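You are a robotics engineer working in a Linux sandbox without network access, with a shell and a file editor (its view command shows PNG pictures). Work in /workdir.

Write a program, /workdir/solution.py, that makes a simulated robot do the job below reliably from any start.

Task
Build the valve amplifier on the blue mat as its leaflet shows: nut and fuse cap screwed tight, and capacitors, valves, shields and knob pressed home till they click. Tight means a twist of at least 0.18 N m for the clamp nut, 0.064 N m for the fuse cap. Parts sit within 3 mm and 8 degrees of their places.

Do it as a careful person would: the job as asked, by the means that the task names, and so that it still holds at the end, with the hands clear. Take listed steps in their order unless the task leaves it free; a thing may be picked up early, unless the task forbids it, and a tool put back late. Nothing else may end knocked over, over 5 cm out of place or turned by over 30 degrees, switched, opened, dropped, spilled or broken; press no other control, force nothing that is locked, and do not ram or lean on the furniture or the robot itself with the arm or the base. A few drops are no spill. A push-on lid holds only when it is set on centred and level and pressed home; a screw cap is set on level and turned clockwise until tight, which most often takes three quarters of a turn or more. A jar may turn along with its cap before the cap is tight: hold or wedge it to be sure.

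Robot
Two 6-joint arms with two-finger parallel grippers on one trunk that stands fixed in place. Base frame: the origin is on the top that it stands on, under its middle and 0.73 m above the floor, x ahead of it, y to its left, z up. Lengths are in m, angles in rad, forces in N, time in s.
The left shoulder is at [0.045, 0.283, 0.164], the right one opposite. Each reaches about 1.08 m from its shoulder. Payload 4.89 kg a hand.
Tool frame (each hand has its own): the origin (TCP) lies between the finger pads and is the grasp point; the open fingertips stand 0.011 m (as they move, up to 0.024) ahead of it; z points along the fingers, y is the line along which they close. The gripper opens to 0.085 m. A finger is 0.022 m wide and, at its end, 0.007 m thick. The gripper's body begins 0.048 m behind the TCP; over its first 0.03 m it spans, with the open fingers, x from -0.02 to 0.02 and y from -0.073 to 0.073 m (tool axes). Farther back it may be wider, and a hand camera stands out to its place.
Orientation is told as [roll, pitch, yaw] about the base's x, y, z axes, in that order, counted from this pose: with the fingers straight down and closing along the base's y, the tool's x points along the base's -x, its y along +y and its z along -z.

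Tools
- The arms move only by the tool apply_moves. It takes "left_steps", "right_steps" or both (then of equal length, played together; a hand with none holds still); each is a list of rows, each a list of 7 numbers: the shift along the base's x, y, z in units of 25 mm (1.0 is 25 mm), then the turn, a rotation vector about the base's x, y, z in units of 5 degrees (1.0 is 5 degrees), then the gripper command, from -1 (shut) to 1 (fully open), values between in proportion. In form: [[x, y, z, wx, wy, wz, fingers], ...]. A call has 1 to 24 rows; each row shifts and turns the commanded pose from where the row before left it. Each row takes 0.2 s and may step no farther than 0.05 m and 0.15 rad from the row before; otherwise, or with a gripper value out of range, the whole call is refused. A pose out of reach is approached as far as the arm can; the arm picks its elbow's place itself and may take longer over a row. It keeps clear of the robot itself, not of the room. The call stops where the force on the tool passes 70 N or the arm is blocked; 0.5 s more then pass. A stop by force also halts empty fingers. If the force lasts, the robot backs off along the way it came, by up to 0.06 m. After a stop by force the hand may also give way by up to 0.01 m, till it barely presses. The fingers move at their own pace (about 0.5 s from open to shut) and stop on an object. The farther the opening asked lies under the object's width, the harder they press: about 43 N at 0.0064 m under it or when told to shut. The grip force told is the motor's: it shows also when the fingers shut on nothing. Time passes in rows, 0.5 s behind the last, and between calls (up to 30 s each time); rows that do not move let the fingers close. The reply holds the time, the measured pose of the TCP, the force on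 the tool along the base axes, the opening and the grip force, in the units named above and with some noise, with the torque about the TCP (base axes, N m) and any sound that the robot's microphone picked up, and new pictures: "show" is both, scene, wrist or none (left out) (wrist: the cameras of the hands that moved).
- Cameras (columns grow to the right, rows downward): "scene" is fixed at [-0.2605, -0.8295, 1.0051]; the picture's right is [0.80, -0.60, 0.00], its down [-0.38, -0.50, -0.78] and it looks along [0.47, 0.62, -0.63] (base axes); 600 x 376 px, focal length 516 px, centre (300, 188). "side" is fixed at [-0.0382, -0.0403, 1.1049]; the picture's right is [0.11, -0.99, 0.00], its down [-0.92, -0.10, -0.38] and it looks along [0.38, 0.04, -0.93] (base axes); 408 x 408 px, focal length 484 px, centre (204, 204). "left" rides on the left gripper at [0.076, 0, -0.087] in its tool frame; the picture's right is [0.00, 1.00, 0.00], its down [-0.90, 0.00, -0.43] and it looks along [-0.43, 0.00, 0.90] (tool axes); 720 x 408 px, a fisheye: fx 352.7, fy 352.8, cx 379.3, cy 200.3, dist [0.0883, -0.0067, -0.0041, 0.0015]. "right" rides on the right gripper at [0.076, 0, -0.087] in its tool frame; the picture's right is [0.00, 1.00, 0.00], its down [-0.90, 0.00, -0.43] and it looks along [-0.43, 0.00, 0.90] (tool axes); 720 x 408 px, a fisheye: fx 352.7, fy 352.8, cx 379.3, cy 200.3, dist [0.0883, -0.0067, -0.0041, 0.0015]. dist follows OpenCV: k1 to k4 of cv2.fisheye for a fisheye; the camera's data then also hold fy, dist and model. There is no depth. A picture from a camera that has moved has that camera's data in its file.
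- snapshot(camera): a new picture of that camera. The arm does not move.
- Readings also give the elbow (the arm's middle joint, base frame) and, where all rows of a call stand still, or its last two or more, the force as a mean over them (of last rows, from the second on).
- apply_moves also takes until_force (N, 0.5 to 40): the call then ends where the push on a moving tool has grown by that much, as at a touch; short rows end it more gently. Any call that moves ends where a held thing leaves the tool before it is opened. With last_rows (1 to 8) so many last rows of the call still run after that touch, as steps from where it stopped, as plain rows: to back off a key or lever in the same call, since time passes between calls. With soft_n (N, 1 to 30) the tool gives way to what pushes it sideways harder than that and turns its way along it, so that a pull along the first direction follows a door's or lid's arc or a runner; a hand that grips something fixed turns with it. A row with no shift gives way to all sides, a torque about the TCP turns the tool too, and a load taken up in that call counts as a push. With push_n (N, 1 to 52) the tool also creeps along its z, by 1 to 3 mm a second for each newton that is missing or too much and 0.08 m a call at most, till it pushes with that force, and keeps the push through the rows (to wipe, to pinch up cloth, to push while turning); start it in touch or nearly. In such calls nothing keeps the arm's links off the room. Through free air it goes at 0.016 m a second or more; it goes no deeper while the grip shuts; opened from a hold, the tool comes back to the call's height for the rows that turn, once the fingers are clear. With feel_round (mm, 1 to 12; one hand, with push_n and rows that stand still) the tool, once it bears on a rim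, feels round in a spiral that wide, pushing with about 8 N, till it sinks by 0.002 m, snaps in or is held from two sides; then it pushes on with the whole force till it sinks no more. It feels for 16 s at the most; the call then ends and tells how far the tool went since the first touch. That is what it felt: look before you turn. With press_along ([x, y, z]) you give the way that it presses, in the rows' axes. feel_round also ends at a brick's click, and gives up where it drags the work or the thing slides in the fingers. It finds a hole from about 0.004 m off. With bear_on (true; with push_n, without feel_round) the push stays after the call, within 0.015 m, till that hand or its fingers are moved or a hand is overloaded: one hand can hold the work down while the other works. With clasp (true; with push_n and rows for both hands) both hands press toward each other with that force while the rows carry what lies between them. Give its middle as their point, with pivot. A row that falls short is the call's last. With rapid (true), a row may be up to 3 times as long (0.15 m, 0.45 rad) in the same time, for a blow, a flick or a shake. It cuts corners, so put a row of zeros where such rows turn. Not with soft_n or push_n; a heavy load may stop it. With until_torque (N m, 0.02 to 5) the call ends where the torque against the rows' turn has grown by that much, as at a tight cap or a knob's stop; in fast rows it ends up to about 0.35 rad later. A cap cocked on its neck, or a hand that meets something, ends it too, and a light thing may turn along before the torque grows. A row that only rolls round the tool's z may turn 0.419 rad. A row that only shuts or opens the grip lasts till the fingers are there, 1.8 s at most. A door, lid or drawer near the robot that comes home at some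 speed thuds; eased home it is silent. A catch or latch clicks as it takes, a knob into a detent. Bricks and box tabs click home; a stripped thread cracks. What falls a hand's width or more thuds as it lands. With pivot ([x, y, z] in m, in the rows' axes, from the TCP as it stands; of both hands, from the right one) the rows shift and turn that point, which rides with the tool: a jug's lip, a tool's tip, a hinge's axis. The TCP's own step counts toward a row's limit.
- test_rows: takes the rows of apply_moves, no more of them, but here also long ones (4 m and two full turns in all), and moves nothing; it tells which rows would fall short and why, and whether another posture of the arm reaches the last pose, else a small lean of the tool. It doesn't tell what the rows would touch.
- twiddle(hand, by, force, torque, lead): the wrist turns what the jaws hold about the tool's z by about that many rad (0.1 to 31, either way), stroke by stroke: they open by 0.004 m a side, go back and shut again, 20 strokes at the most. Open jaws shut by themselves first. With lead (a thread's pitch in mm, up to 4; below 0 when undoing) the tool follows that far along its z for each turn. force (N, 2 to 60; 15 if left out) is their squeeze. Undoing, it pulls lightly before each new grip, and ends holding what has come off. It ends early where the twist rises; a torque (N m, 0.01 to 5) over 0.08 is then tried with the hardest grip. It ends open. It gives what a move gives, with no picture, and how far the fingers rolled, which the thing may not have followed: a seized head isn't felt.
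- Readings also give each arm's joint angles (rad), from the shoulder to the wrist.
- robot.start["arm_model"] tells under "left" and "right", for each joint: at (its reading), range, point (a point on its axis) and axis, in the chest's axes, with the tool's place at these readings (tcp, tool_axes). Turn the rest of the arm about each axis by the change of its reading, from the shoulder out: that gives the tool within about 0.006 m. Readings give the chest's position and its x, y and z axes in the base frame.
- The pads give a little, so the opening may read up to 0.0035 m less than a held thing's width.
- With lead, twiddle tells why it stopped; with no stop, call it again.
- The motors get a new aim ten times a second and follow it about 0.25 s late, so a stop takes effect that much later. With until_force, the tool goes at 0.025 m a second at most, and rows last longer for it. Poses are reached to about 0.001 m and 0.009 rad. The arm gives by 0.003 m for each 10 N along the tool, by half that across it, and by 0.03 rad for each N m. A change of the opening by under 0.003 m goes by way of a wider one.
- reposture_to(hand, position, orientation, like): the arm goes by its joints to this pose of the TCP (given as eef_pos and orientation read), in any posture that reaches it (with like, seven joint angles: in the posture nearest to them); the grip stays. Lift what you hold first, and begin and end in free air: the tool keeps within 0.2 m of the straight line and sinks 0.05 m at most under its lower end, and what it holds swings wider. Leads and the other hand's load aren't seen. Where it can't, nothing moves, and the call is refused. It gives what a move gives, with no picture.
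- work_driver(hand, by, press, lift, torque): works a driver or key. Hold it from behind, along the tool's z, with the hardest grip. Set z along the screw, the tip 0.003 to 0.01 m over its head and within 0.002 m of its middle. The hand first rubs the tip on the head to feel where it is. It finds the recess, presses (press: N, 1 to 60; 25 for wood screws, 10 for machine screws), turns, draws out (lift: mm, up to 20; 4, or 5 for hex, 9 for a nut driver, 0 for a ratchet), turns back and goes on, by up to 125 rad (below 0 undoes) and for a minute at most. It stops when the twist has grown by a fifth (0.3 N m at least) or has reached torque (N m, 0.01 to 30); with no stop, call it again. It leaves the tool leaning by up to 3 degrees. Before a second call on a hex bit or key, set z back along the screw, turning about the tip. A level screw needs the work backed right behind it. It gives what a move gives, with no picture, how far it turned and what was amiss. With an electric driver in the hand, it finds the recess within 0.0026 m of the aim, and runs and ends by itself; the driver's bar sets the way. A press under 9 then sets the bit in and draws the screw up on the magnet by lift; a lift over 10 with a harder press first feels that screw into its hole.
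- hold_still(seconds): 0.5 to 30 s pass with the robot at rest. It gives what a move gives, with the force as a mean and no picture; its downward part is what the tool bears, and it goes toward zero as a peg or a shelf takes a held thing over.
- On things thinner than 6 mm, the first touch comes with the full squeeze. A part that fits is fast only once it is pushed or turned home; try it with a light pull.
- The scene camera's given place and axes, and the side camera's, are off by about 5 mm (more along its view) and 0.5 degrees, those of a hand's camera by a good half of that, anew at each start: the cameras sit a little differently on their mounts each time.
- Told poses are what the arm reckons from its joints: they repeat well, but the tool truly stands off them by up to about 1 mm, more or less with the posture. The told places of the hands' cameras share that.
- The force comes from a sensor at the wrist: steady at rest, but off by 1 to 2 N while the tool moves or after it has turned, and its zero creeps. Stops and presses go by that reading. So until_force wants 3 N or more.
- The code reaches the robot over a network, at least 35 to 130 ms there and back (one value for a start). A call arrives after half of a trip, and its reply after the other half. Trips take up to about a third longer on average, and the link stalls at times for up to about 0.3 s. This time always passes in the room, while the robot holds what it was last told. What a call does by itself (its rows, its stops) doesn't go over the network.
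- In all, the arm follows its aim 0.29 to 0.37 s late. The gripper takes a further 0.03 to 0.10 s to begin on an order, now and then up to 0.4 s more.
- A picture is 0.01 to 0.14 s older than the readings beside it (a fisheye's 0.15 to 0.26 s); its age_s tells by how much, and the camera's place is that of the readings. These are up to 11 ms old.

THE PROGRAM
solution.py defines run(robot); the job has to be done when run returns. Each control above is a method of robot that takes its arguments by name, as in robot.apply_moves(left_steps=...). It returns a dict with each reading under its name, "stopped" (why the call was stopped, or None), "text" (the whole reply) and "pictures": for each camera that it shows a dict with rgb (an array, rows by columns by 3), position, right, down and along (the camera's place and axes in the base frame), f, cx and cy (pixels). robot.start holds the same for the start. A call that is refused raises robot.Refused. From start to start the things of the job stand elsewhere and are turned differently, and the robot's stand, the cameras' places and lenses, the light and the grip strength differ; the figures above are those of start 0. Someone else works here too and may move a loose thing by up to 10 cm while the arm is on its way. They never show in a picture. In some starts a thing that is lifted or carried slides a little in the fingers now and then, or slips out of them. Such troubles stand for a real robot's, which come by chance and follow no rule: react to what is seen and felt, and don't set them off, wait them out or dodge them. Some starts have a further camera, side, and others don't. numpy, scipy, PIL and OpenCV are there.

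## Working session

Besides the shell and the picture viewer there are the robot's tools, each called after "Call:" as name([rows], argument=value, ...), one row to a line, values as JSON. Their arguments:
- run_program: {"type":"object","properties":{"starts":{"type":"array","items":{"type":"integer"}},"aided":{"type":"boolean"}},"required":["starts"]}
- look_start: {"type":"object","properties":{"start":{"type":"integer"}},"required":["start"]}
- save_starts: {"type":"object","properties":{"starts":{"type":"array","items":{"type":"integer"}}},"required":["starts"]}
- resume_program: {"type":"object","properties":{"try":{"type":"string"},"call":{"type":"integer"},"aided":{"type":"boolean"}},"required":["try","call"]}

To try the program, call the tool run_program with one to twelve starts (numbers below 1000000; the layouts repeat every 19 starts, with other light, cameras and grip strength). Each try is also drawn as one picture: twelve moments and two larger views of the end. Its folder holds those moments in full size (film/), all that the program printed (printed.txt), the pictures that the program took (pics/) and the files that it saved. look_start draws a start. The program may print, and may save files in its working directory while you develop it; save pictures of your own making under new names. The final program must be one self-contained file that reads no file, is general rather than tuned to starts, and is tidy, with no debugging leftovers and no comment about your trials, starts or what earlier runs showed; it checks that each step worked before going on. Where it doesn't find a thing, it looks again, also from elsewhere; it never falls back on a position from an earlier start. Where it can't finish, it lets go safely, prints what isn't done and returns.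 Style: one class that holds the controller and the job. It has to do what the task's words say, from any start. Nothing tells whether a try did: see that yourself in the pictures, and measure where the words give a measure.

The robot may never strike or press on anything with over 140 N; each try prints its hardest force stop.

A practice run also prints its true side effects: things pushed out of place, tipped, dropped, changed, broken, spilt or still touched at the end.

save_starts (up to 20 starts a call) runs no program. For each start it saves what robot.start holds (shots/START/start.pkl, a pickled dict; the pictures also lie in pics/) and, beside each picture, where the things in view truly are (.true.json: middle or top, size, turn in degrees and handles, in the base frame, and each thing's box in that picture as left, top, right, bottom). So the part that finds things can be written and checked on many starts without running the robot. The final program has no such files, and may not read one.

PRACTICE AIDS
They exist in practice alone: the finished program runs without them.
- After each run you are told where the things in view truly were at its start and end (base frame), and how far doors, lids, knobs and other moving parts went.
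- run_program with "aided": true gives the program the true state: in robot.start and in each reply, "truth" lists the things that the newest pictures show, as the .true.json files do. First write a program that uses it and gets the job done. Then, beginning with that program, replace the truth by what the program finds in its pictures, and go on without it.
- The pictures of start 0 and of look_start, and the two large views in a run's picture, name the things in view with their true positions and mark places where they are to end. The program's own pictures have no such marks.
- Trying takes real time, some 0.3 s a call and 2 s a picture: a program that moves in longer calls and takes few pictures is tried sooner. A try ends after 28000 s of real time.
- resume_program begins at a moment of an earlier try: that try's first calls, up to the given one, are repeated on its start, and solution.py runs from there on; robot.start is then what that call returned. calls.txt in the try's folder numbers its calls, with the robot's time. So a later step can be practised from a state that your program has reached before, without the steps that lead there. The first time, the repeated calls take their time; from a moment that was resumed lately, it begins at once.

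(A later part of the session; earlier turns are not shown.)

```bash
cd /workdir; cat dev/src/30_class.py
```

```text
class AmplifierBuilder:
    """The controller of both arms, and the job."""

    def __init__(self, robot):
        self.robot = robot
        self.reading = dict(robot.start)
        self.asked = {hand: FULL_OPENING for hand in HANDS}
        self.aimed = {hand: self.pose(hand) for hand in HANDS}
        self.parked = {hand: None for hand in HANDS}
        self.mount = {hand: np.zeros(len(CAMERA_LEEWAY)) for hand in HANDS}
        self.white = {hand: np.zeros(3) for hand in HANDS}
        self.held = {hand: None for hand in HANDS}
        self.heard = ""
        self.pops, self.failures, self.parts, self.examined = [], [], [], []
        self.last_seen, self.silent_seats = {}, set()
        self.fuse_in_rack = True
        self.mat = self.chassis = self.rack = self.clutter = None
        self.seats = [Record(kind=KINDS[name], fixture=(name, x, y, home), fastening=fastening,
                             rim=(rim - home) * MM, done=False, misfits=0)
                      for name, fixture, fastening, rim, home in STEPS
                      for at, x, y, _ in FIXTURES if at == fixture]

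    # ------------------------------------------------------------------ the arms and the room

    def pose(self, hand):
        return np.array([*self.reading[hand + "_eef_pos"], *self.reading[hand + "_orientation"]])

    def opening(self, hand):
        return self.reading[hand + "_gripper_width"]

    def grips(self, hand):
        """Whether the part that a hand took still keeps its fingers apart."""
        return self.held[hand] is not None and self.opening(hand) > min(self.held[hand].kind.radius, 0.005)

    def arm_base(self, hand):
        return np.add(self.robot.start["arm_model"][hand]["point"][0], self.robot.start["chest position"])

    def posture(self, hand, poses):
        """The arm's links as capsules, its wrist's roll, and whether its joints allow each pose."""
        model = self.robot.start["arm_model"][hand]
        upper, fore, shoulder_out, wrist_out, wrist_link, tool_length = 0.425, 0.392, 0.138, 0.127, 0.1, 0.242
        base, axes = self.arm_base(hand), tool_axes(poses)
        along = axes[:, :, 2]
        wrist = poses[:, :3] - tool_length * along
        d = wrist - base
        distance = np.maximum(np.hypot(d[:, 0], d[:, 1]), wrist_out)
        azimuth = np.arctan2(d[:, 1], d[:, 0]) - INWARD[hand] * np.arcsin(wrist_out / distance)
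        out, across = heading(azimuth), heading(azimuth + np.pi / 2)
        inward = INWARD[hand] * across
        link = unit(np.cross(along, across))
        end = wrist - wrist_link * link - wrist_out * inward
        reach, rise = ((end - base) * out).sum(1), end[:, 2] - base[2]
        bend = np.arccos(np.clip((reach ** 2 + rise ** 2 - upper ** 2 - fore ** 2) / (2 * upper * fore), -1, 1))
        lean = np.arctan2(reach, rise) - np.arctan2(fore * np.sin(bend), upper + fore * np.cos(bend))
        roll = np.arctan2(-(axes[:, :, 1] * link).sum(1), -(axes[:, :, 0] * link).sum(1))
        allowed = (distance > wrist_out + 0.04) & (bend > 0.4) & (np.abs((along * across).sum(1)) < 0.93)
        for angle, joint in ((lean, 1), (bend, 3), (roll, 6)):
            allowed &= (angle > model["range"][joint][0] + 0.08) & (angle < model["range"][joint][1] - 0.08)
        elbow = base + upper * (np.sin(lean)[:, None] * out + np.cos(lean)[:, None] * UP)
        hub = np.broadcast_to(base, elbow.shape)
        links = [(hub - 0.16 * UP, hub + 0.02 * UP, 0.07),
                 (hub, hub + 0.158 * inward, 0.063),
                 (hub + shoulder_out * inward, elbow + shoulder_out * inward, 0.053),
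                 (elbow + 0.02 * inward, elbow + 0.15 * inward, 0.062),
                 (elbow, end, 0.045),
                 (end - 0.015 * inward, end + wrist_out * inward, 0.043),
                 (wrist - 0.12 * link, wrist, 0.043),
                 (wrist - 0.02 * along, wrist + 0.06 * along, 0.043)]
        return Record(links=links, azimuth=azimuth, bend=bend, roll=roll, allowed=allowed)

    def room_gap(self, points):
        """Distance from the walls and from the leaflets that lean behind the mats."""
        if self.mat is None:
            return np.ones(points.shape[:-1])
        x, y, z = np.moveaxis((points - self.mat.foot) @ self.mat.axes, -1, 0)
        leaflet = np.maximum((LEAFLET_FOOT + LEAFLET_SLOPE * z - x) / np.hypot(1, LEAFLET_SLOPE), z - LEAFLET_TOP)
        return np.minimum.reduce([LEFT_WALL - y, FAR_WALL - x, leaflet])

    def body_clearance(self, hand, poses, spheres, idle_pose=None):
        """For each pose, the least gap of arm and hand from the room and from the robot itself."""
        poses = np.atleast_2d(poses)
        posture = self.posture(hand, poses)
        points = [placed(poses, spheres)]
        radii = [spheres[:, 3]]
        for a, b, radius in posture.links[:1:-1]:
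            count = int(np.linalg.norm(b[0] - a[0]) / 0.05) + 2
            points.append(np.linspace(a, b, count, axis=1))
            radii.append(np.full(count, radius))
        near_hand, near_wrist = (sum(len(r) for r in radii[:count]) for count in (3, 4))
        points, radii = np.concatenate(points, 1), np.concatenate(radii)
        idle_pose = self.pose(OTHER[hand]) if idle_pose is None else idle_pose
        gaps = [self.room_gap(points), mast_gap(points)]
        gaps += [capsule_gap(points, *link) - SELF_MARGIN for link in self.posture(OTHER[hand], idle_pose[None]).links]
        gaps.append(capsule_gap(points, idle_pose[:3] - 0.04 * tool_axes(idle_pose)[:, 2],
                                idle_pose[:3] - 0.11 * tool_axes(idle_pose)[:, 2], 0.1))
        gap = np.minimum.reduce(gaps)
        for (a, b, radius), count in zip(posture.links, [near_wrist] * 3 + [near_hand] * 2):
            own = capsule_gap(points[:, :count], a[:, None], b[:, None], radius + SELF_MARGIN)
            gap[:, :count] = np.minimum(gap[:, :count], own)
        gap[:, len(spheres):] = np.minimum(gap[:, len(spheres):], points[:, len(spheres):, 2] - LOOSE_TOP)
        return np.where(posture.allowed, (gap - radii).min(1), -1.0)

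    def known(self):
        """The loose parts, and all that is on the chassis."""
        return self.parts + [mounted(self.chassis, fixture) for fixture in self.chassis.fixtures]

    def things_gap(self, points, but=None):
        """Distance from the mast, the rack, the chassis with all that is on it, and every loose part but one."""
        gap = np.minimum(mast_gap(points), 0.1)
        if self.chassis is None:
            return gap
        for box in (slab(self.rack, RACK_HALF, RACK_TOP), slab(self.chassis, CHASSIS_HALF, PLATE_TOP)):
            gap = np.minimum(gap, box_gap(points, *box))
        low, high = points.reshape(-1, 3).min(0, initial=9) - 0.1, points.reshape(-1, 3).max(0, initial=-9) + 0.1
        for part in self.known():
            if part is not but and (low < middle_of(part)).all() and (middle_of(part) < high).all():
                gap = np.minimum(gap, part_gap(points, part))
        return gap

    def hand_clearance(self, poses, spheres, but=None, floor=-1.0):
        """For each pose, the least gap of the hand from the things on the bench and from a floor."""
        poses = np.atleast_2d(poses)
        points = placed(poses, spheres)
        return (np.minimum(self.things_gap(points, but), points[..., 2] - floor) - spheres[:, 3]).min(1)

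    def loaded_spheres(self, hand):
        """The hand as it is now, with what it holds."""
        spheres = hand_spheres(self.opening(hand))
        more = part_spheres(self.held[hand]) if self.held[hand] else hand_spheres(self.asked[hand])
        return np.concatenate([spheres, more])

    # ------------------------------------------------------------------ moving

    def note(self, reply):
        """Keeps a reply's readings and sounds; tells why the call stopped or fell short, if it did."""
        carriers = list(filter(self.grips, HANDS))
        self.reading.update(reply)
        self.last_seen.update({self.held[hand].kind.name: self.pose(hand)[:3] for hand in carriers})
        sounds = str(reply.get("heard") or "")
        self.heard += sounds
        if "pop" in sounds:
            self.pops.append(min((self.pose(hand)[:3] for hand in HANDS), key=lambda place: place[2]))
        return reply["stopped"] or next((reply[key] for key in reply if "out of reach" in key), None)

    def rows(self, hand, poses):
        """The rows that lead through these poses, the first of which is where the hand stands."""
        turns = Rotation.from_euler("xyz", poses[:, 3:])
        grip = np.full(len(poses) - 1, np.clip(2 * self.asked[hand] / FULL_OPENING - 1, -1, 1))
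        return np.column_stack([np.diff(poses[:, :3], axis=0) / 0.025,
                                (turns[1:] * turns[:-1].inv()).as_rotvec(degrees=True) / 5, grip]).tolist()

    def follow(self, hand, poses, **options):
        """Moves through these poses, and keeps track of the pose that the arm aims at."""
        rows = self.rows(hand, poses)
        self.parked[hand] = None
        for first in range(0, len(rows), 24):
            stopped = self.note(self.robot.apply_moves(**{hand + "_steps": rows[first:first + 24]}, **options))
            if stopped or "push_n" in options:
                self.aimed[hand] = self.pose(hand)
                return stopped
        self.aimed[hand] = self.pose(hand) + np.clip(wrap(poses[-1] - self.pose(hand)), -LANDING_ERROR, LANDING_ERROR)
        return None

    def glide(self, hand, goal, step=0.03, **options):
        """Moves in a straight line; tells why it was stopped, if it was."""
        start = self.aimed[hand]
        goal = np.append(goal[:5], start[5] + wrap(goal[5] - start[5]))
        return None if np.abs(goal - start).max() < 1e-5 else self.follow(hand, between(start, goal, step), **options)

    def stay(self, hand, rows=1, **options):
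        return self.follow(hand, np.tile(self.aimed[hand], (rows + 1, 1)), **options)

    def set_opening(self, hand, opening):
        self.asked[hand] = opening
        self.stay(hand)

    def route(self, hand, goal):
        """A clear way to a pose, above all loose things; None if there is none."""
        start, spheres = self.aimed[hand], self.loaded_spheres(hand)
        ends = self.posture(hand, np.array([start, goal]))
        turn = np.diff(ends.azimuth + ends.roll)[0]
        end = np.append(goal[:5], start[5] + turn + wrap(goal[5] - start[5] - turn))
        hubs = [None, (start[:2] + end[:2]) / 2]
        hubs += [(x, -INWARD[hand] * y) for x, y in ((0.33, 0.1), (0.3, -0.05), (0.42, 0.27), (0.4, -0.2))]
        for hub, height in itertools.product(hubs, (None, 0.0, 0.16, 0.22, 0.3, 0.4, max(start[2], end[2]))):
            stops = [start, end]
            if height is not None:
                level = max(height, min(start[2], end[2]))
                stops[1:1] = [shifted(pose, (level - pose[2]) * UP) for pose in stops]
            if hub is not None:
                half = len(stops) // 2
                via = shifted(np.append(hub, (stops[half - 1][2:] + stops[half][2:]) / 2), 0.05 * UP)
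                stops.insert(half, turned(via, self.posture(hand, via[None]).azimuth[0] - ends.azimuth.mean()))
            legs = [between(a, b)[1:] for a, b in zip(stops, stops[1:]) if np.abs(b - a).max() > 1e-6]
            poses = np.concatenate([[start]] + (legs or [[end]]))
            posture = self.posture(hand, poses)
            if not posture.allowed[1:].all() or np.abs(np.diff(posture.roll)).max() > 1:
                continue
            fine = np.concatenate([poses[:1], (poses[1:] + poses[:-1]) / 2, poses[1:]])
            gaps = (self.body_clearance(hand, fine, spheres), self.hand_clearance(fine, spheres, floor=LOOSE_TOP))
            if all(gap.min() > min(0.02, gap[0] - 0.002, max(gap[-1] - 0.002, 0.003)) for gap in gaps):
                return poses
        return None

    def travel(self, hand, goal):
        """Goes to a pose by a clear way; tells whether it got there."""
        poses = self.route(hand, goal)
        if poses is None or self.follow(hand, poses):
            return False
        return np.linalg.norm(self.pose(hand)[:3] - goal[:3]) < 0.01

    def park_pose(self, hand, swing):
        """High over the bench, the upper arm upright and swung inward by this angle."""
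        azimuth = INWARD[hand] * swing
        across = azimuth + INWARD[hand] * np.pi / 2
        place = self.arm_base(hand) + 0.38 * heading(azimuth) + 0.127 * heading(across) + 0.48 * UP
        return np.array([*place, 0.0, 0.0, across])

    def park(self, hand, swing=0.0):
        if self.parked[hand] != swing and self.travel(hand, self.park_pose(hand, swing)):
            self.parked[hand] = swing
        return self.parked[hand] == swing

    def make_room(self, hand, swing=0.0):
        """Parks the other arm, so that this one can work; draws this one back first if it is in the way."""
        if self.park(OTHER[hand], swing):
            return True
        drawn_back = shifted(np.array([0.3, -INWARD[hand] * 0.15, *self.aimed[hand][2:5], 0.0]), 0.02 * UP)
        return self.travel(hand, drawn_back) and self.park(OTHER[hand], swing)

    # ------------------------------------------------------------------ looking

    def snap(self, hand):
        """A new picture of a hand's camera, once the arm is at rest."""
        self.note(self.robot.hold_still(seconds=0.7))
        picture = self.robot.snapshot(camera=hand)["pictures"][hand]
        view = Record(hand=hand, pose=self.pose(hand), opening=self.opening(hand), rgb=picture["rgb"],
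                      idle_pose=self.pose(OTHER[hand]),
                      load=[carried(hold, self.pose(holder)) for holder, hold in self.held.items() if hold],
                      told_place=np.array(picture["position"]),
                      told_axes=np.column_stack([picture["right"], picture["down"], picture["along"]]),
                      told_focal=np.array([picture["f"], picture["fy"]]), told_dist=np.array(picture["dist"]),
                      told_centre=np.array([picture["cx"], picture["cy"]]))
        self.prepare(view)
        return view

    def prepare(self, view):
        view.sway, view.white = np.zeros(6), self.white[view.hand]
        self.aim(view)
        develop(view)
        self.shade([view])

    def aim(self, view):
        """Corrects a view's camera by what is known of how it sits on its mount."""
        mount = self.mount[view.hand]
        view.place = view.told_place + view.told_axes @ (mount[:3] + view.sway[:3])
        view.axes = view.told_axes @ Rotation.from_rotvec(mount[3:6] + view.sway[3:]).as_matrix()
        view.centre = view.told_centre + mount[6:8]
        view.focal = view.told_focal * (1 + mount[8])
        view.dist = view.told_dist + [mount[9], 0, 0, 0]

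    def shade(self, views, parts=()):
        """Works out how far each view's camera sees before the robot, the chassis or one of these parts is in the way."""
        for view in views:
            rows, columns = view.rgb.shape[:2]
            ways = rays(view, np.stack(np.meshgrid(np.arange(0, columns + 1, 4), np.arange(0, rows + 1, 4)), -1))
            place, axes, half, tip = view.pose[:3], tool_axes(view.pose), view.opening / 2, fingertip(view.opening)
            boxes = [MAST_PLATE]
            for side in (-1, 1):
                boxes += [(place + axes @ [0, side * (half + 0.006), tip - 0.02], axes, [0.011, 0.006, 0.02]),
                          (place + axes @ [0, side * (half + 0.018), tip - 0.07], axes, [0.02, 0.02, 0.035])]
            if self.chassis is not None:
                boxes += [slab(self.chassis, CHASSIS_HALF - 0.002, PLATE_TOP - 0.002),
                          slab(self.rack, RACK_HALF - 0.002, RACK_TOP - 0.002)]
            capsules = [MAST_POLE]
            for hand, pose in ((view.hand, view.pose), (OTHER[view.hand], view.idle_pose)):
                capsules += [(a[0], b[0], radius) for a, b, radius in self.posture(hand, pose[None]).links[:3]]
            cylinders = [(a - radius * unit(b - a), unit(b - a), radius, np.linalg.norm(b - a) + 1.7 * radius)
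                         for a, b, radius in capsules]
            cylinders += [MAST_FOOT] + [cylinder_of(part) for part in [*parts, *view.load]]
            ranges = [box_range(view.place, ways, *box) for box in boxes]
            ranges += [cylinder_range(view.place, ways, *cylinder) for cylinder in cylinders]
            view.depth = cv2.erode(np.minimum.reduce(ranges).astype(np.float32), np.ones((2, 2)))

    def look_at(self, hand, target, yaw, distance, leeway=0.8):
        """A list with one picture of a place from about this direction; empty if the hand cannot get there."""
        options = itertools.product(np.linspace(-leeway, leeway, 9), (0.0, -0.25, -0.5, 0.2), (1.0, 1.2, 1.45))
        options = sorted(options, key=lambda o: abs(o[0]) + 1.5 * abs(o[1]) + 3 * o[2])
        poses = np.array([pose_with(CAMERA_PLACE + distance * farther * CAMERA_ALONG, target, yaw + turn, pitch)
                          for turn, pitch, farther in options])
        if not self.held[hand]:
            self.asked[hand] = FULL_OPENING
        spheres = self.loaded_spheres(hand)
        clear = self.body_clearance(hand, poses, spheres) > 0.02
        clear &= self.hand_clearance(poses, spheres, floor=LOOSE_TOP - 0.008) > 0.012
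        for pose in poses[clear][:28:4]:
            if self.travel(hand, pose):
                return [self.snap(hand)]
        return []
```

```bash
cd /workdir; cat dev/src/40_find.py
```

```text
    def fit(self, views, things, leeways, reaches=(4, 3, 2, 1.2, 1.2), calibrate=()):
        """Moves things until their outlines lie on the pictures' edges, and gives the moved copies.

        A thing's leeway is the likely error of its place and turn, as six numbers or as a matrix
        whose columns are the ways it may move. Reaches are in mm, one for each round.
        The cameras of the hands in calibrate are adjusted along with the things: how each sits
        on its mount, and how far the arm swayed from its told pose in each view.
        """
        bases = [np.diag(leeway) if np.ndim(leeway) == 1 else leeway for leeway in leeways]
        first, size = 6 * len(things), len(CAMERA_LEEWAY)
        mounts = {hand: first + size * k + np.arange(size) for k, hand in enumerate(calibrate)}
        sways = first + size * len(calibrate) + np.arange(6 * len(views) * bool(calibrate)).reshape(-1, 6)
        gone = np.concatenate([np.zeros(first)] + [self.mount[hand] / CAMERA_LEEWAY for hand in calibrate]
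                              + [view.sway / SWAY_LEEWAY for view in views[:len(sways)]])
        for reach in reaches:
            matches = []
            for (n, view), (k, thing) in itertools.product(enumerate(views), enumerate(things)):
                match = edge_offsets(view, thing, reach * MM)
                rows = np.zeros((len(match.points), len(gone)))
                turning = np.cross(match.points - thing.foot, match.slopes)
                rows[:, 6 * k:6 * k + 6] = np.hstack([match.slopes, turning]) @ bases[k]
                if view.hand in calibrate:
                    slopes = camera_slopes(view, match)
                    rows[:, mounts[view.hand]] = slopes * CAMERA_LEEWAY
                    rows[:, sways[n]] = slopes[:, :6] * SWAY_LEEWAY
                matches.append((rows, match.offsets, match.worth, match.span))
            rows, offsets, worth, span = (np.concatenate(column) for column in zip(*matches))
            step = np.zeros(len(gone))
            for tolerance in (0.6, 0.4, 0.3, 0.3):
                weighted = rows.T * worth / (1 + ((offsets - rows @ step) / (tolerance * span)) ** 2) ** 2
                step = np.linalg.solve(weighted @ rows + np.eye(len(gone)), weighted @ offsets - gone)
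            gone += step
            changes = [basis @ part for basis, part in zip(bases, step[:first].reshape(-1, 6))]
            things = [moved(thing, change[:3], Rotation.from_rotvec(change[3:]).as_matrix())
                      for thing, change in zip(things, changes)]
            for hand in calibrate:
                self.mount[hand] = gone[mounts[hand]] * CAMERA_LEEWAY
            for view, columns in zip(views, sways):
                view.sway = gone[columns] * SWAY_LEEWAY
            for view in views:
                self.aim(view)
        return things

    def paint_map(self, views, points, paint):
        """How much each point looks like this paint, over the views that show it."""
        total, count = np.zeros(points.shape[:-1]), np.full(points.shape[:-1], 0.2)
        for view in views:
            pixels, shown = in_sight(view, points)
            total += shown * likeness(view, pixels, PAINTS[paint])
            count += shown
        return total / count

    def match_flat(self, views, height, paint, pattern, yaws):
        """Where a level pattern of one paint lies best: its middle and its axes."""
        cell = 0.004
        places = level_grid((-0.3, -0.7), (0.9, 0.8), cell, height)
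        found = self.paint_map(views, places, paint).astype(np.float32)
        offsets = level_grid((-0.32, -0.32), (0.321, 0.321), cell, 0.0)
        best = None
        for yaw in yaws:
            x, y, _ = np.moveaxis(np.abs(offsets @ yawed(yaw)), -1, 0)
            merit = cv2.filter2D(found, -1, pattern(x, y).astype(np.float32), borderType=cv2.BORDER_CONSTANT)
            if best is None or merit.max() > best[0]:
                best = merit.max(), places.reshape(-1, 3)[merit.argmax()] * [1, 1, 0], yawed(yaw)
        return best[1:]

    def balance_white(self, views):
        """Takes the bare bench beside the mat as each camera's measure of colour and lightness."""
        places = level_grid((0.0, -0.3), (0.5, 0.5), 0.01, 0.0)
        if self.mat is not None:
            x, y, _ = np.moveaxis((places - self.mat.foot) @ self.mat.axes, -1, 0)
            places = places[(x < -MAT_HALF[0]) | (y > MAT_HALF[1])]
        for hand in {view.hand for view in views}:
            tints = []
            for view in views:
                if view.hand == hand:
                    pixels, shown = in_sight(view, places)
                    tints.append(sample(view.tint, pixels)[shown])
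            tints = np.concatenate(tints)
            warmth = tints[:, 0]
            self.white[hand][:] = np.median(tints[np.abs(warmth - np.percentile(warmth, 75)) < 0.1], axis=0)

    def find_mat(self, views):
        def pattern(x, y):
            beyond = np.maximum(x - MAT_HALF[0], y - MAT_HALF[1])
            return np.clip(-beyond / 0.002, -1, 1) * (np.abs(beyond) < 0.03)

        foot, axes = self.match_flat(views, MAT_TOP, "mat", pattern, np.radians(np.arange(-20, 21, 2)))
        mat = Record(foot=foot, axes=axes, edges=[rectangle_outline(-MAT_HALF, MAT_HALF, MAT_TOP, 0.012)], fixtures=[])
        mat, = self.fit(views, [mat], [FLAT_LEEWAY], (8, 5, 3))
        self.mat = mat if outline_score(views, mat) > LIKELY else None
        return self.mat is not None

    def find_chassis(self, views):
        """Finds the chassis by its wooden cheeks, and tells its front from its back by its fixtures."""
        def pattern(x, y):
            beyond = np.maximum(np.abs(x - 0.135) - 0.006, y - CHASSIS_HALF[1])
            return np.clip(0.5 - beyond / 0.004, 0, 1) - 0.25 * (beyond < 0.02)

        foot, axes = self.match_flat(views, MAT_TOP + CHEEK_TOP, "wood", pattern, np.radians(np.arange(0, 180, 2)))
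        cheek = np.array([PLATE_HALF[0], -CHASSIS_HALF[1]])
        points, tangents = rectangle_outline(-PLATE_HALF, PLATE_HALF, PLATE_TOP)
        lengthwise = tangents[:, 1] == 0
        edges = [rectangle_outline(cheek, CHASSIS_HALF, CHEEK_TOP), rectangle_outline(-CHASSIS_HALF, -cheek, CHEEK_TOP),
                 (points[lengthwise], tangents[lengthwise])]
        fixtures = FIXTURES + [seat.fixture for seat in self.seats if seat.done]
        return self.either_way(views, Record(foot=foot + MAT_TOP * UP, axes=axes, edges=edges, fixtures=fixtures))

    def find_rack(self, views):
        def pattern(x, y):
            beyond = np.maximum(x - RACK_HALF[0], y - RACK_HALF[1])
            return np.clip(-beyond / 0.002, -1, 1) * (beyond < 0.02)

        foot, axes = self.match_flat(views, MAT_TOP + RACK_TOP, "white", pattern, np.radians(np.arange(0, 180, 2)))
        edges = [rectangle_outline(-RACK_HALF, RACK_HALF, RACK_TOP)]
        edges += [circle_outline([x * MM, 0, RACK_TOP], radius * MM) for x, radius in RACK_HOLES]
        return self.either_way(views, Record(foot=foot + MAT_TOP * UP, axes=axes, edges=edges, fixtures=[]))

    def either_way(self, views, flat):
        """Fits a flat thing as it is and turned end for end, and gives the better."""
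        guesses = self.fit(views, [flat, moved(flat, 0.0, yawed(np.pi))], [FLAT_LEEWAY] * 2, (8, 6, 4, 2))
        return max(guesses, key=lambda guess: outline_score(views, guess))

    def on_ground(self, places):
        """These places, set down on what lies there: the bench, a mat, the rack or the chassis."""
        places = np.array(places, float)
        x, y, _ = np.moveaxis((places - self.mat.foot) @ self.mat.axes, -1, 0)
        height = MAT_TOP * ((np.abs(x) < MAT_HALF[0]) & (y < MAT_HALF[1]))
        for thing, half, top in ((self.rack, RACK_HALF, RACK_TOP), (self.chassis, CHASSIS_HALF, PLATE_TOP)):
            over = (np.abs((places - thing.foot) @ thing.axes)[..., :2] < half).all(-1)
            height = np.where(over, thing.foot[2] + top, height)
        places[..., 2] = height
        return places

    def busyness(self, views, places):
        """How much it looks as though some small thing stood at each of these places."""
        points = places + 0.008 * UP
        total, weight = np.zeros(points.shape[:-1]), np.full(points.shape[:-1], 2.5)
        for view in views:
            pixels, shown = in_sight(view, points)
            share = shown / np.linalg.norm(points - view.place, axis=-1) ** 3
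            total += share * sample(view.busy, pixels)
            weight += share
        return total / weight

    def settle(self, views, part, reaches=(4, 3, 2, 1.2)):
        """A copy of a resting part, fitted to the pictures, with its score.

        It is taken to stand or lie level, unless it fits clearly better when it may lean.
        """
        def fitted(guess, sink, tip):
            guess, = self.fit(views, [guess], [np.array([0.005, 0.005, sink, tip, tip, 0.2])], reaches)
            if guess.kind.name in EITHER_WAY_UP and guess.axis[2] < -0.2:
                guess = upended(guess)
            guess.score = score_of(views, guess)
            return guess

        level = fitted(part, 0.0003, 0.001)
        if len(views) < 2 or level.score < LIKELY / 2:
            return level
        free = fitted(level, 0.002, 0.15)
        return free if free.score > level.score + 0.04 else level

    def search(self, views, kind, places, tilts, count):
        """The likeliest poses of a part that rests over one of these places with one of these tilts."""
        feet = resting_foot(kind, places[:, None], leaning(tilts)).reshape(-1, 3)
        axes = np.tile(leaning(tilts), (len(places), 1))
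        for stride, keep in ((7, 200 * count), (1, 100 * count)):
            merit = [resemblance(views, kind, feet[k:k + 2000], axes[k:k + 2000], "broad", stride)
                     for k in range(0, len(feet) + 1, 2000)]
            best = np.argsort(-np.concatenate(merit))[:keep]
            feet, axes = feet[best], axes[best]
        found = []
        while len(feet) and len(found) < count:
            found.append(self.settle(views, Record(kind=kind, foot=feet[0], axis=axes[0])))
            apart = (np.linalg.norm(feet - feet[0], axis=1) > 0.01) | (axes @ axes[0] < 0.8)
            feet, axes = feet[apart], axes[apart]
        return found

    def place_of(self, seat):
        """A seat's part as it stands when it is home."""
        return mounted(self.chassis, seat.fixture)

    def open_seats(self, kind):
        return [seat for seat in self.seats if seat.kind is kind and not seat.done]

    def is_vacant(self, part):
        """Whether nothing that is known takes up a part's room; it may enclose what is on its own seat."""
        points = body_points(part)
        gap = np.minimum.reduce([box_gap(points, *slab(self.chassis, CHASSIS_HALF, PLATE_TOP)), mast_gap(points),
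                                 self.room_gap(points) + 0.005])
        if (gap < 0).mean() > 0.12 or any(overlap(part, other) for other in self.parts):
            return False
        if any(level_distance(self.place_of(seat).foot, part.foot) < 0.007 for seat in self.open_seats(part.kind)):
            return True
        return (all(share_within(mounted(self.chassis, fixture), part) < 0.3 for fixture in FIXTURES)
                and not any(overlap(part, self.place_of(seat)) for seat in self.seats if seat.done))

    def wanted(self, kind):
        """How many parts of this kind should be lying about."""
        return len(self.open_seats(kind)) - sum(hold.kind is kind for hold in self.held.values() if hold)

    def missing(self, kind):
        return self.wanted(kind) - sum(part.kind is kind for part in self.parts)

    def admit(self, guesses, least):
        """Takes those guesses for parts that score well enough, as long as such parts are missing."""
        for part in sorted(guesses, key=lambda guess: -guess.score):
            if part.score > least and self.missing(part.kind) > 0 and self.is_vacant(part):
                self.parts.append(part)

    def forget(self, part):
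        self.parts = [other for other in self.parts if other is not part]

    def is_known(self, part):
        return any(other is part for other in self.parts)

    def busy_places(self, views, middle, half, cell, least):
        """Places around a middle where there seems to be something that is not known yet."""
        places = self.on_ground(level_grid(middle[:2] - half, middle[:2] + half, cell, 0.0)).reshape(-1, 3)
        places = places[(self.room_gap(places) > -0.01) & (self.busyness(views, places) > least)]
        return places[self.things_gap(places + 0.008 * UP) > 0.004]

    def racked_fuse(self):
        foot = self.rack.foot + self.rack.axes @ [RACK_HOLES[0][0] * MM, 0.0, RACK_FLOOR]
        return Record(kind=KINDS["fuse"], foot=foot, axis=UP, score=SURE)

    def lacking(self):
        return [kind for kind in KINDS.values() if self.missing(kind) > 0]

    def take_stock(self, views):
        """Finds the loose parts anew: those that stand, and those that still are as they were."""
        earlier = [part for part in self.parts if part.kind.name != "fuse" or not self.fuse_in_rack]
        for part in earlier:
            part.score = score_of(views, part)
        self.parts = [self.racked_fuse()] if self.fuse_in_rack else []
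        places = self.busy_places(views, self.mat.foot, BENCH_HALF, 0.003, 0.16)
        standing = [part for kind in self.lacking() for part in self.search(views, kind, places, [0], 6)]
        self.admit(earlier + [part for part in standing if part.score > SURE], FAINT)
        self.shade(views, self.known())
        self.note_clutter(views)

    def note_clutter(self, views):
        places = self.busy_places(views, self.mat.foot, BENCH_HALF, 0.004, 0.3) + 0.012 * UP
        self.clutter = KDTree(np.vstack([places[self.things_gap(places) > 0.011], -UP]))

    def guess_at(self, views, kind):
        """Where a part may be that was not seen standing, the likeliest first.

        It is likelier near where it got lost or on its seat, and less likely on the next kit's mat
        or where it has been looked for before.
        """
        places = self.busy_places(views, self.mat.foot, BENCH_HALF, 0.004, 0.17)
        beyond = -(places - self.mat.foot) @ self.mat.axes[:, 1] - MAT_HALF[1]
        zones = [(places[beyond < 0.015], TILTS, 20, 0.0), (places[(beyond >= 0.015) & (beyond < 0.15)], TILTS, 20, 0.1)]
        if kind.name in self.last_seen:
            perches = [self.place_of(seat).foot + height * UP for seat in self.open_seats(kind)
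                       for height in np.arange(0, max(self.stack_top(seat), 0) + 0.002, 0.002)]
            zones += [(places[level_distance(places, self.last_seen[kind.name]) < 0.13], FINE_TILTS, 20, -0.08),
                      (np.array(perches), (0, 12), 3, -0.08)]
        guesses = []
        for zone, tilts, count, doubt in zones:
            for guess in filter(self.is_vacant, self.search(views, kind, zone, tilts, count)):
                looks = sum(other.kind is kind and overlap(guess, other) for other in self.examined)
                guesses.append((guess.score - doubt - 0.06 * looks, guess))
        return [guess for _, guess in sorted(guesses, key=lambda pair: -pair[0])]

    def look_around(self, place, yaw, distance):
        """Pictures of a place from three sides, as far as the hands can get there."""
        views = []
        for hand in sorted(HANDS, key=lambda hand: INWARD[hand] * place[1]):
            if len(views) < 2 and self.make_room(hand):
                for turn in (0.0, 2.1, 4.2):
                    views += self.look_at(hand, place, yaw + turn, distance)
        return views

    def examine(self, guess):
        """Looks closely at a guessed part, and gives it as it fits best there."""
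        self.examined.append(guess)
        views = self.look_around(middle_of(guess), np.arctan2(guess.axis[1], guess.axis[0]) + 0.5, 0.18)
        return self.refit(views, guess, 0.0) if views else Record(**dict(vars(guess), score=0.0))

    def hunt(self, views, kind):
        """Looks closely at the places where a missing part may be, until it is found."""
        guesses, seen = self.guess_at(views, kind), []
        while guesses and len(seen) < 8 and self.missing(kind) > 0:
            seen.append(self.examine(guesses[0]))
            self.admit(seen, SURE)
            guesses = [guess for guess in guesses if np.linalg.norm(middle_of(guess) - middle_of(guesses[0])) > 0.018]
        self.admit(seen, LIKELY)
        self.note_clutter(views)

    def survey(self, turn=0.0, calibrate=()):
        """Looks over the whole bench with both hands; tells whether the chassis was found."""
        views = []
        for hand, sights in SURVEY.items():
            self.make_room(hand)
            for x, y, yaw in sights:
                views += self.look_at(hand, self.mat.foot + self.mat.axes @ [x, y, 0.0], yaw + turn, 0.34)
        for kind in self.lacking():
            if kind.name in self.last_seen:
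                views += self.look_around(self.on_ground(self.last_seen[kind.name]), 1.6 + turn, 0.24)
        self.balance_white(views)
        self.chassis = None
        self.shade(views)
        self.rack, self.chassis = self.find_rack(views), self.find_chassis(views)
        for hand in calibrate:
            self.make_room(hand)
            for yaw in np.array([1.6, 0.0, -1.6]) + 1.6 * (hand == "right"):
                views += self.look_at(hand, self.chassis.foot + PLATE_TOP * UP, yaw + turn, 0.21)
        self.shade(views)
        corners = self.chassis.foot + (np.array([[1, 1], [1, -1], [-1, 1], [-1, -1]]) * CHASSIS_HALF) @ self.chassis.axes.T[:2]
        level = np.abs((corners - self.mat.foot) @ self.mat.axes)[:, :2] < MAT_HALF + 0.02
        self.chassis, self.mat, self.rack = self.fit(
            views, [self.chassis, self.mat, self.rack], [FLAT_LEEWAY if level.all() else TIPPED_LEEWAY] + [FLAT_LEEWAY] * 2,
            (7, 5, 4, 3, 2, 1.5, 1.2), calibrate)
        if outline_score(views, self.chassis) < LIKELY:
            return False
        self.take_stock(views)
        for kind in self.lacking():
            self.hunt(views, kind)
        return True

    def find_bench(self):
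        """Finds the blue mat, then everything on and around it, and calibrates the hands' cameras."""
        views = []
        for hand in HANDS:
            self.glide(hand, shifted(self.aimed[hand], [-0.02, 0.0, 0.08]))
        for swing in (0.0, 0.3, -0.2):
            views += [self.snap(hand) for hand in HANDS if self.park(hand, swing)]
            self.balance_white(views)
            if self.find_mat(views):
                return any(self.survey(turn, HANDS) for turn in (0.0, 0.6))
        return False

    def refit(self, views, part, trust):
        """The pose in which a part fits close pictures best, near the one that it was thought to have.

        A part whose ends look much alike is turned end for end only on more evidence than this trust.
        """
        self.shade(views, [other for other in self.known() if share_within(other, part) < 0.12])
        middle = middle_of(part)
        places = self.on_ground(level_grid(middle - 0.018, middle + 0.019, 0.003, 0.0)).reshape(-1, 3)
        guesses = [self.settle(views, part), *filter(self.is_vacant, self.search(views, part.kind, places, TILTS, 4))]
        best = max(guesses, key=lambda guess: guess.score + 0.04 * (guess.axis @ part.axis))
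        if part.kind.name in ENDS_ALIKE:
            best = max(best, upended(best), key=lambda way: end_evidence(views, way) + trust / 2 * (way.axis @ part.axis))
        return self.settle(views, best)

    def locate(self, views, part):
        """Fits a part to close pictures, and notes what has newly turned up around it; tells whether it is there."""
        self.forget(part)
        self.last_seen[part.kind.name] = middle_of(part)
        seen = self.refit(views, part, 12.0)
        if seen.score < FAINT + 0.05:
            return False
        vars(part).update(vars(self.settle(views[-1:], seen, (2, 1.2))))
        self.parts.append(part)
        self.shade(views, self.known())
        places = self.busy_places(views[-1:], middle_of(part), 0.08, 0.003, 0.16)
        for kind in KINDS.values():
            if self.wanted(kind) > 0 and kind.name != "fuse":
                for other in self.search(views, kind, places, [0], 2):
                    if other.score > SURE + 0.08 and self.is_vacant(other):
                        self.parts.append(other)
        return True

    def check_chassis(self, view):
        """Fits the chassis to a close picture; tells whether it is still about where it was."""
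        chassis, = self.fit([view], [self.chassis], [NEAR_LEEWAY])
        if outline_score([view], chassis) < LIKELY:
            return False
        self.chassis = chassis
        return True
```

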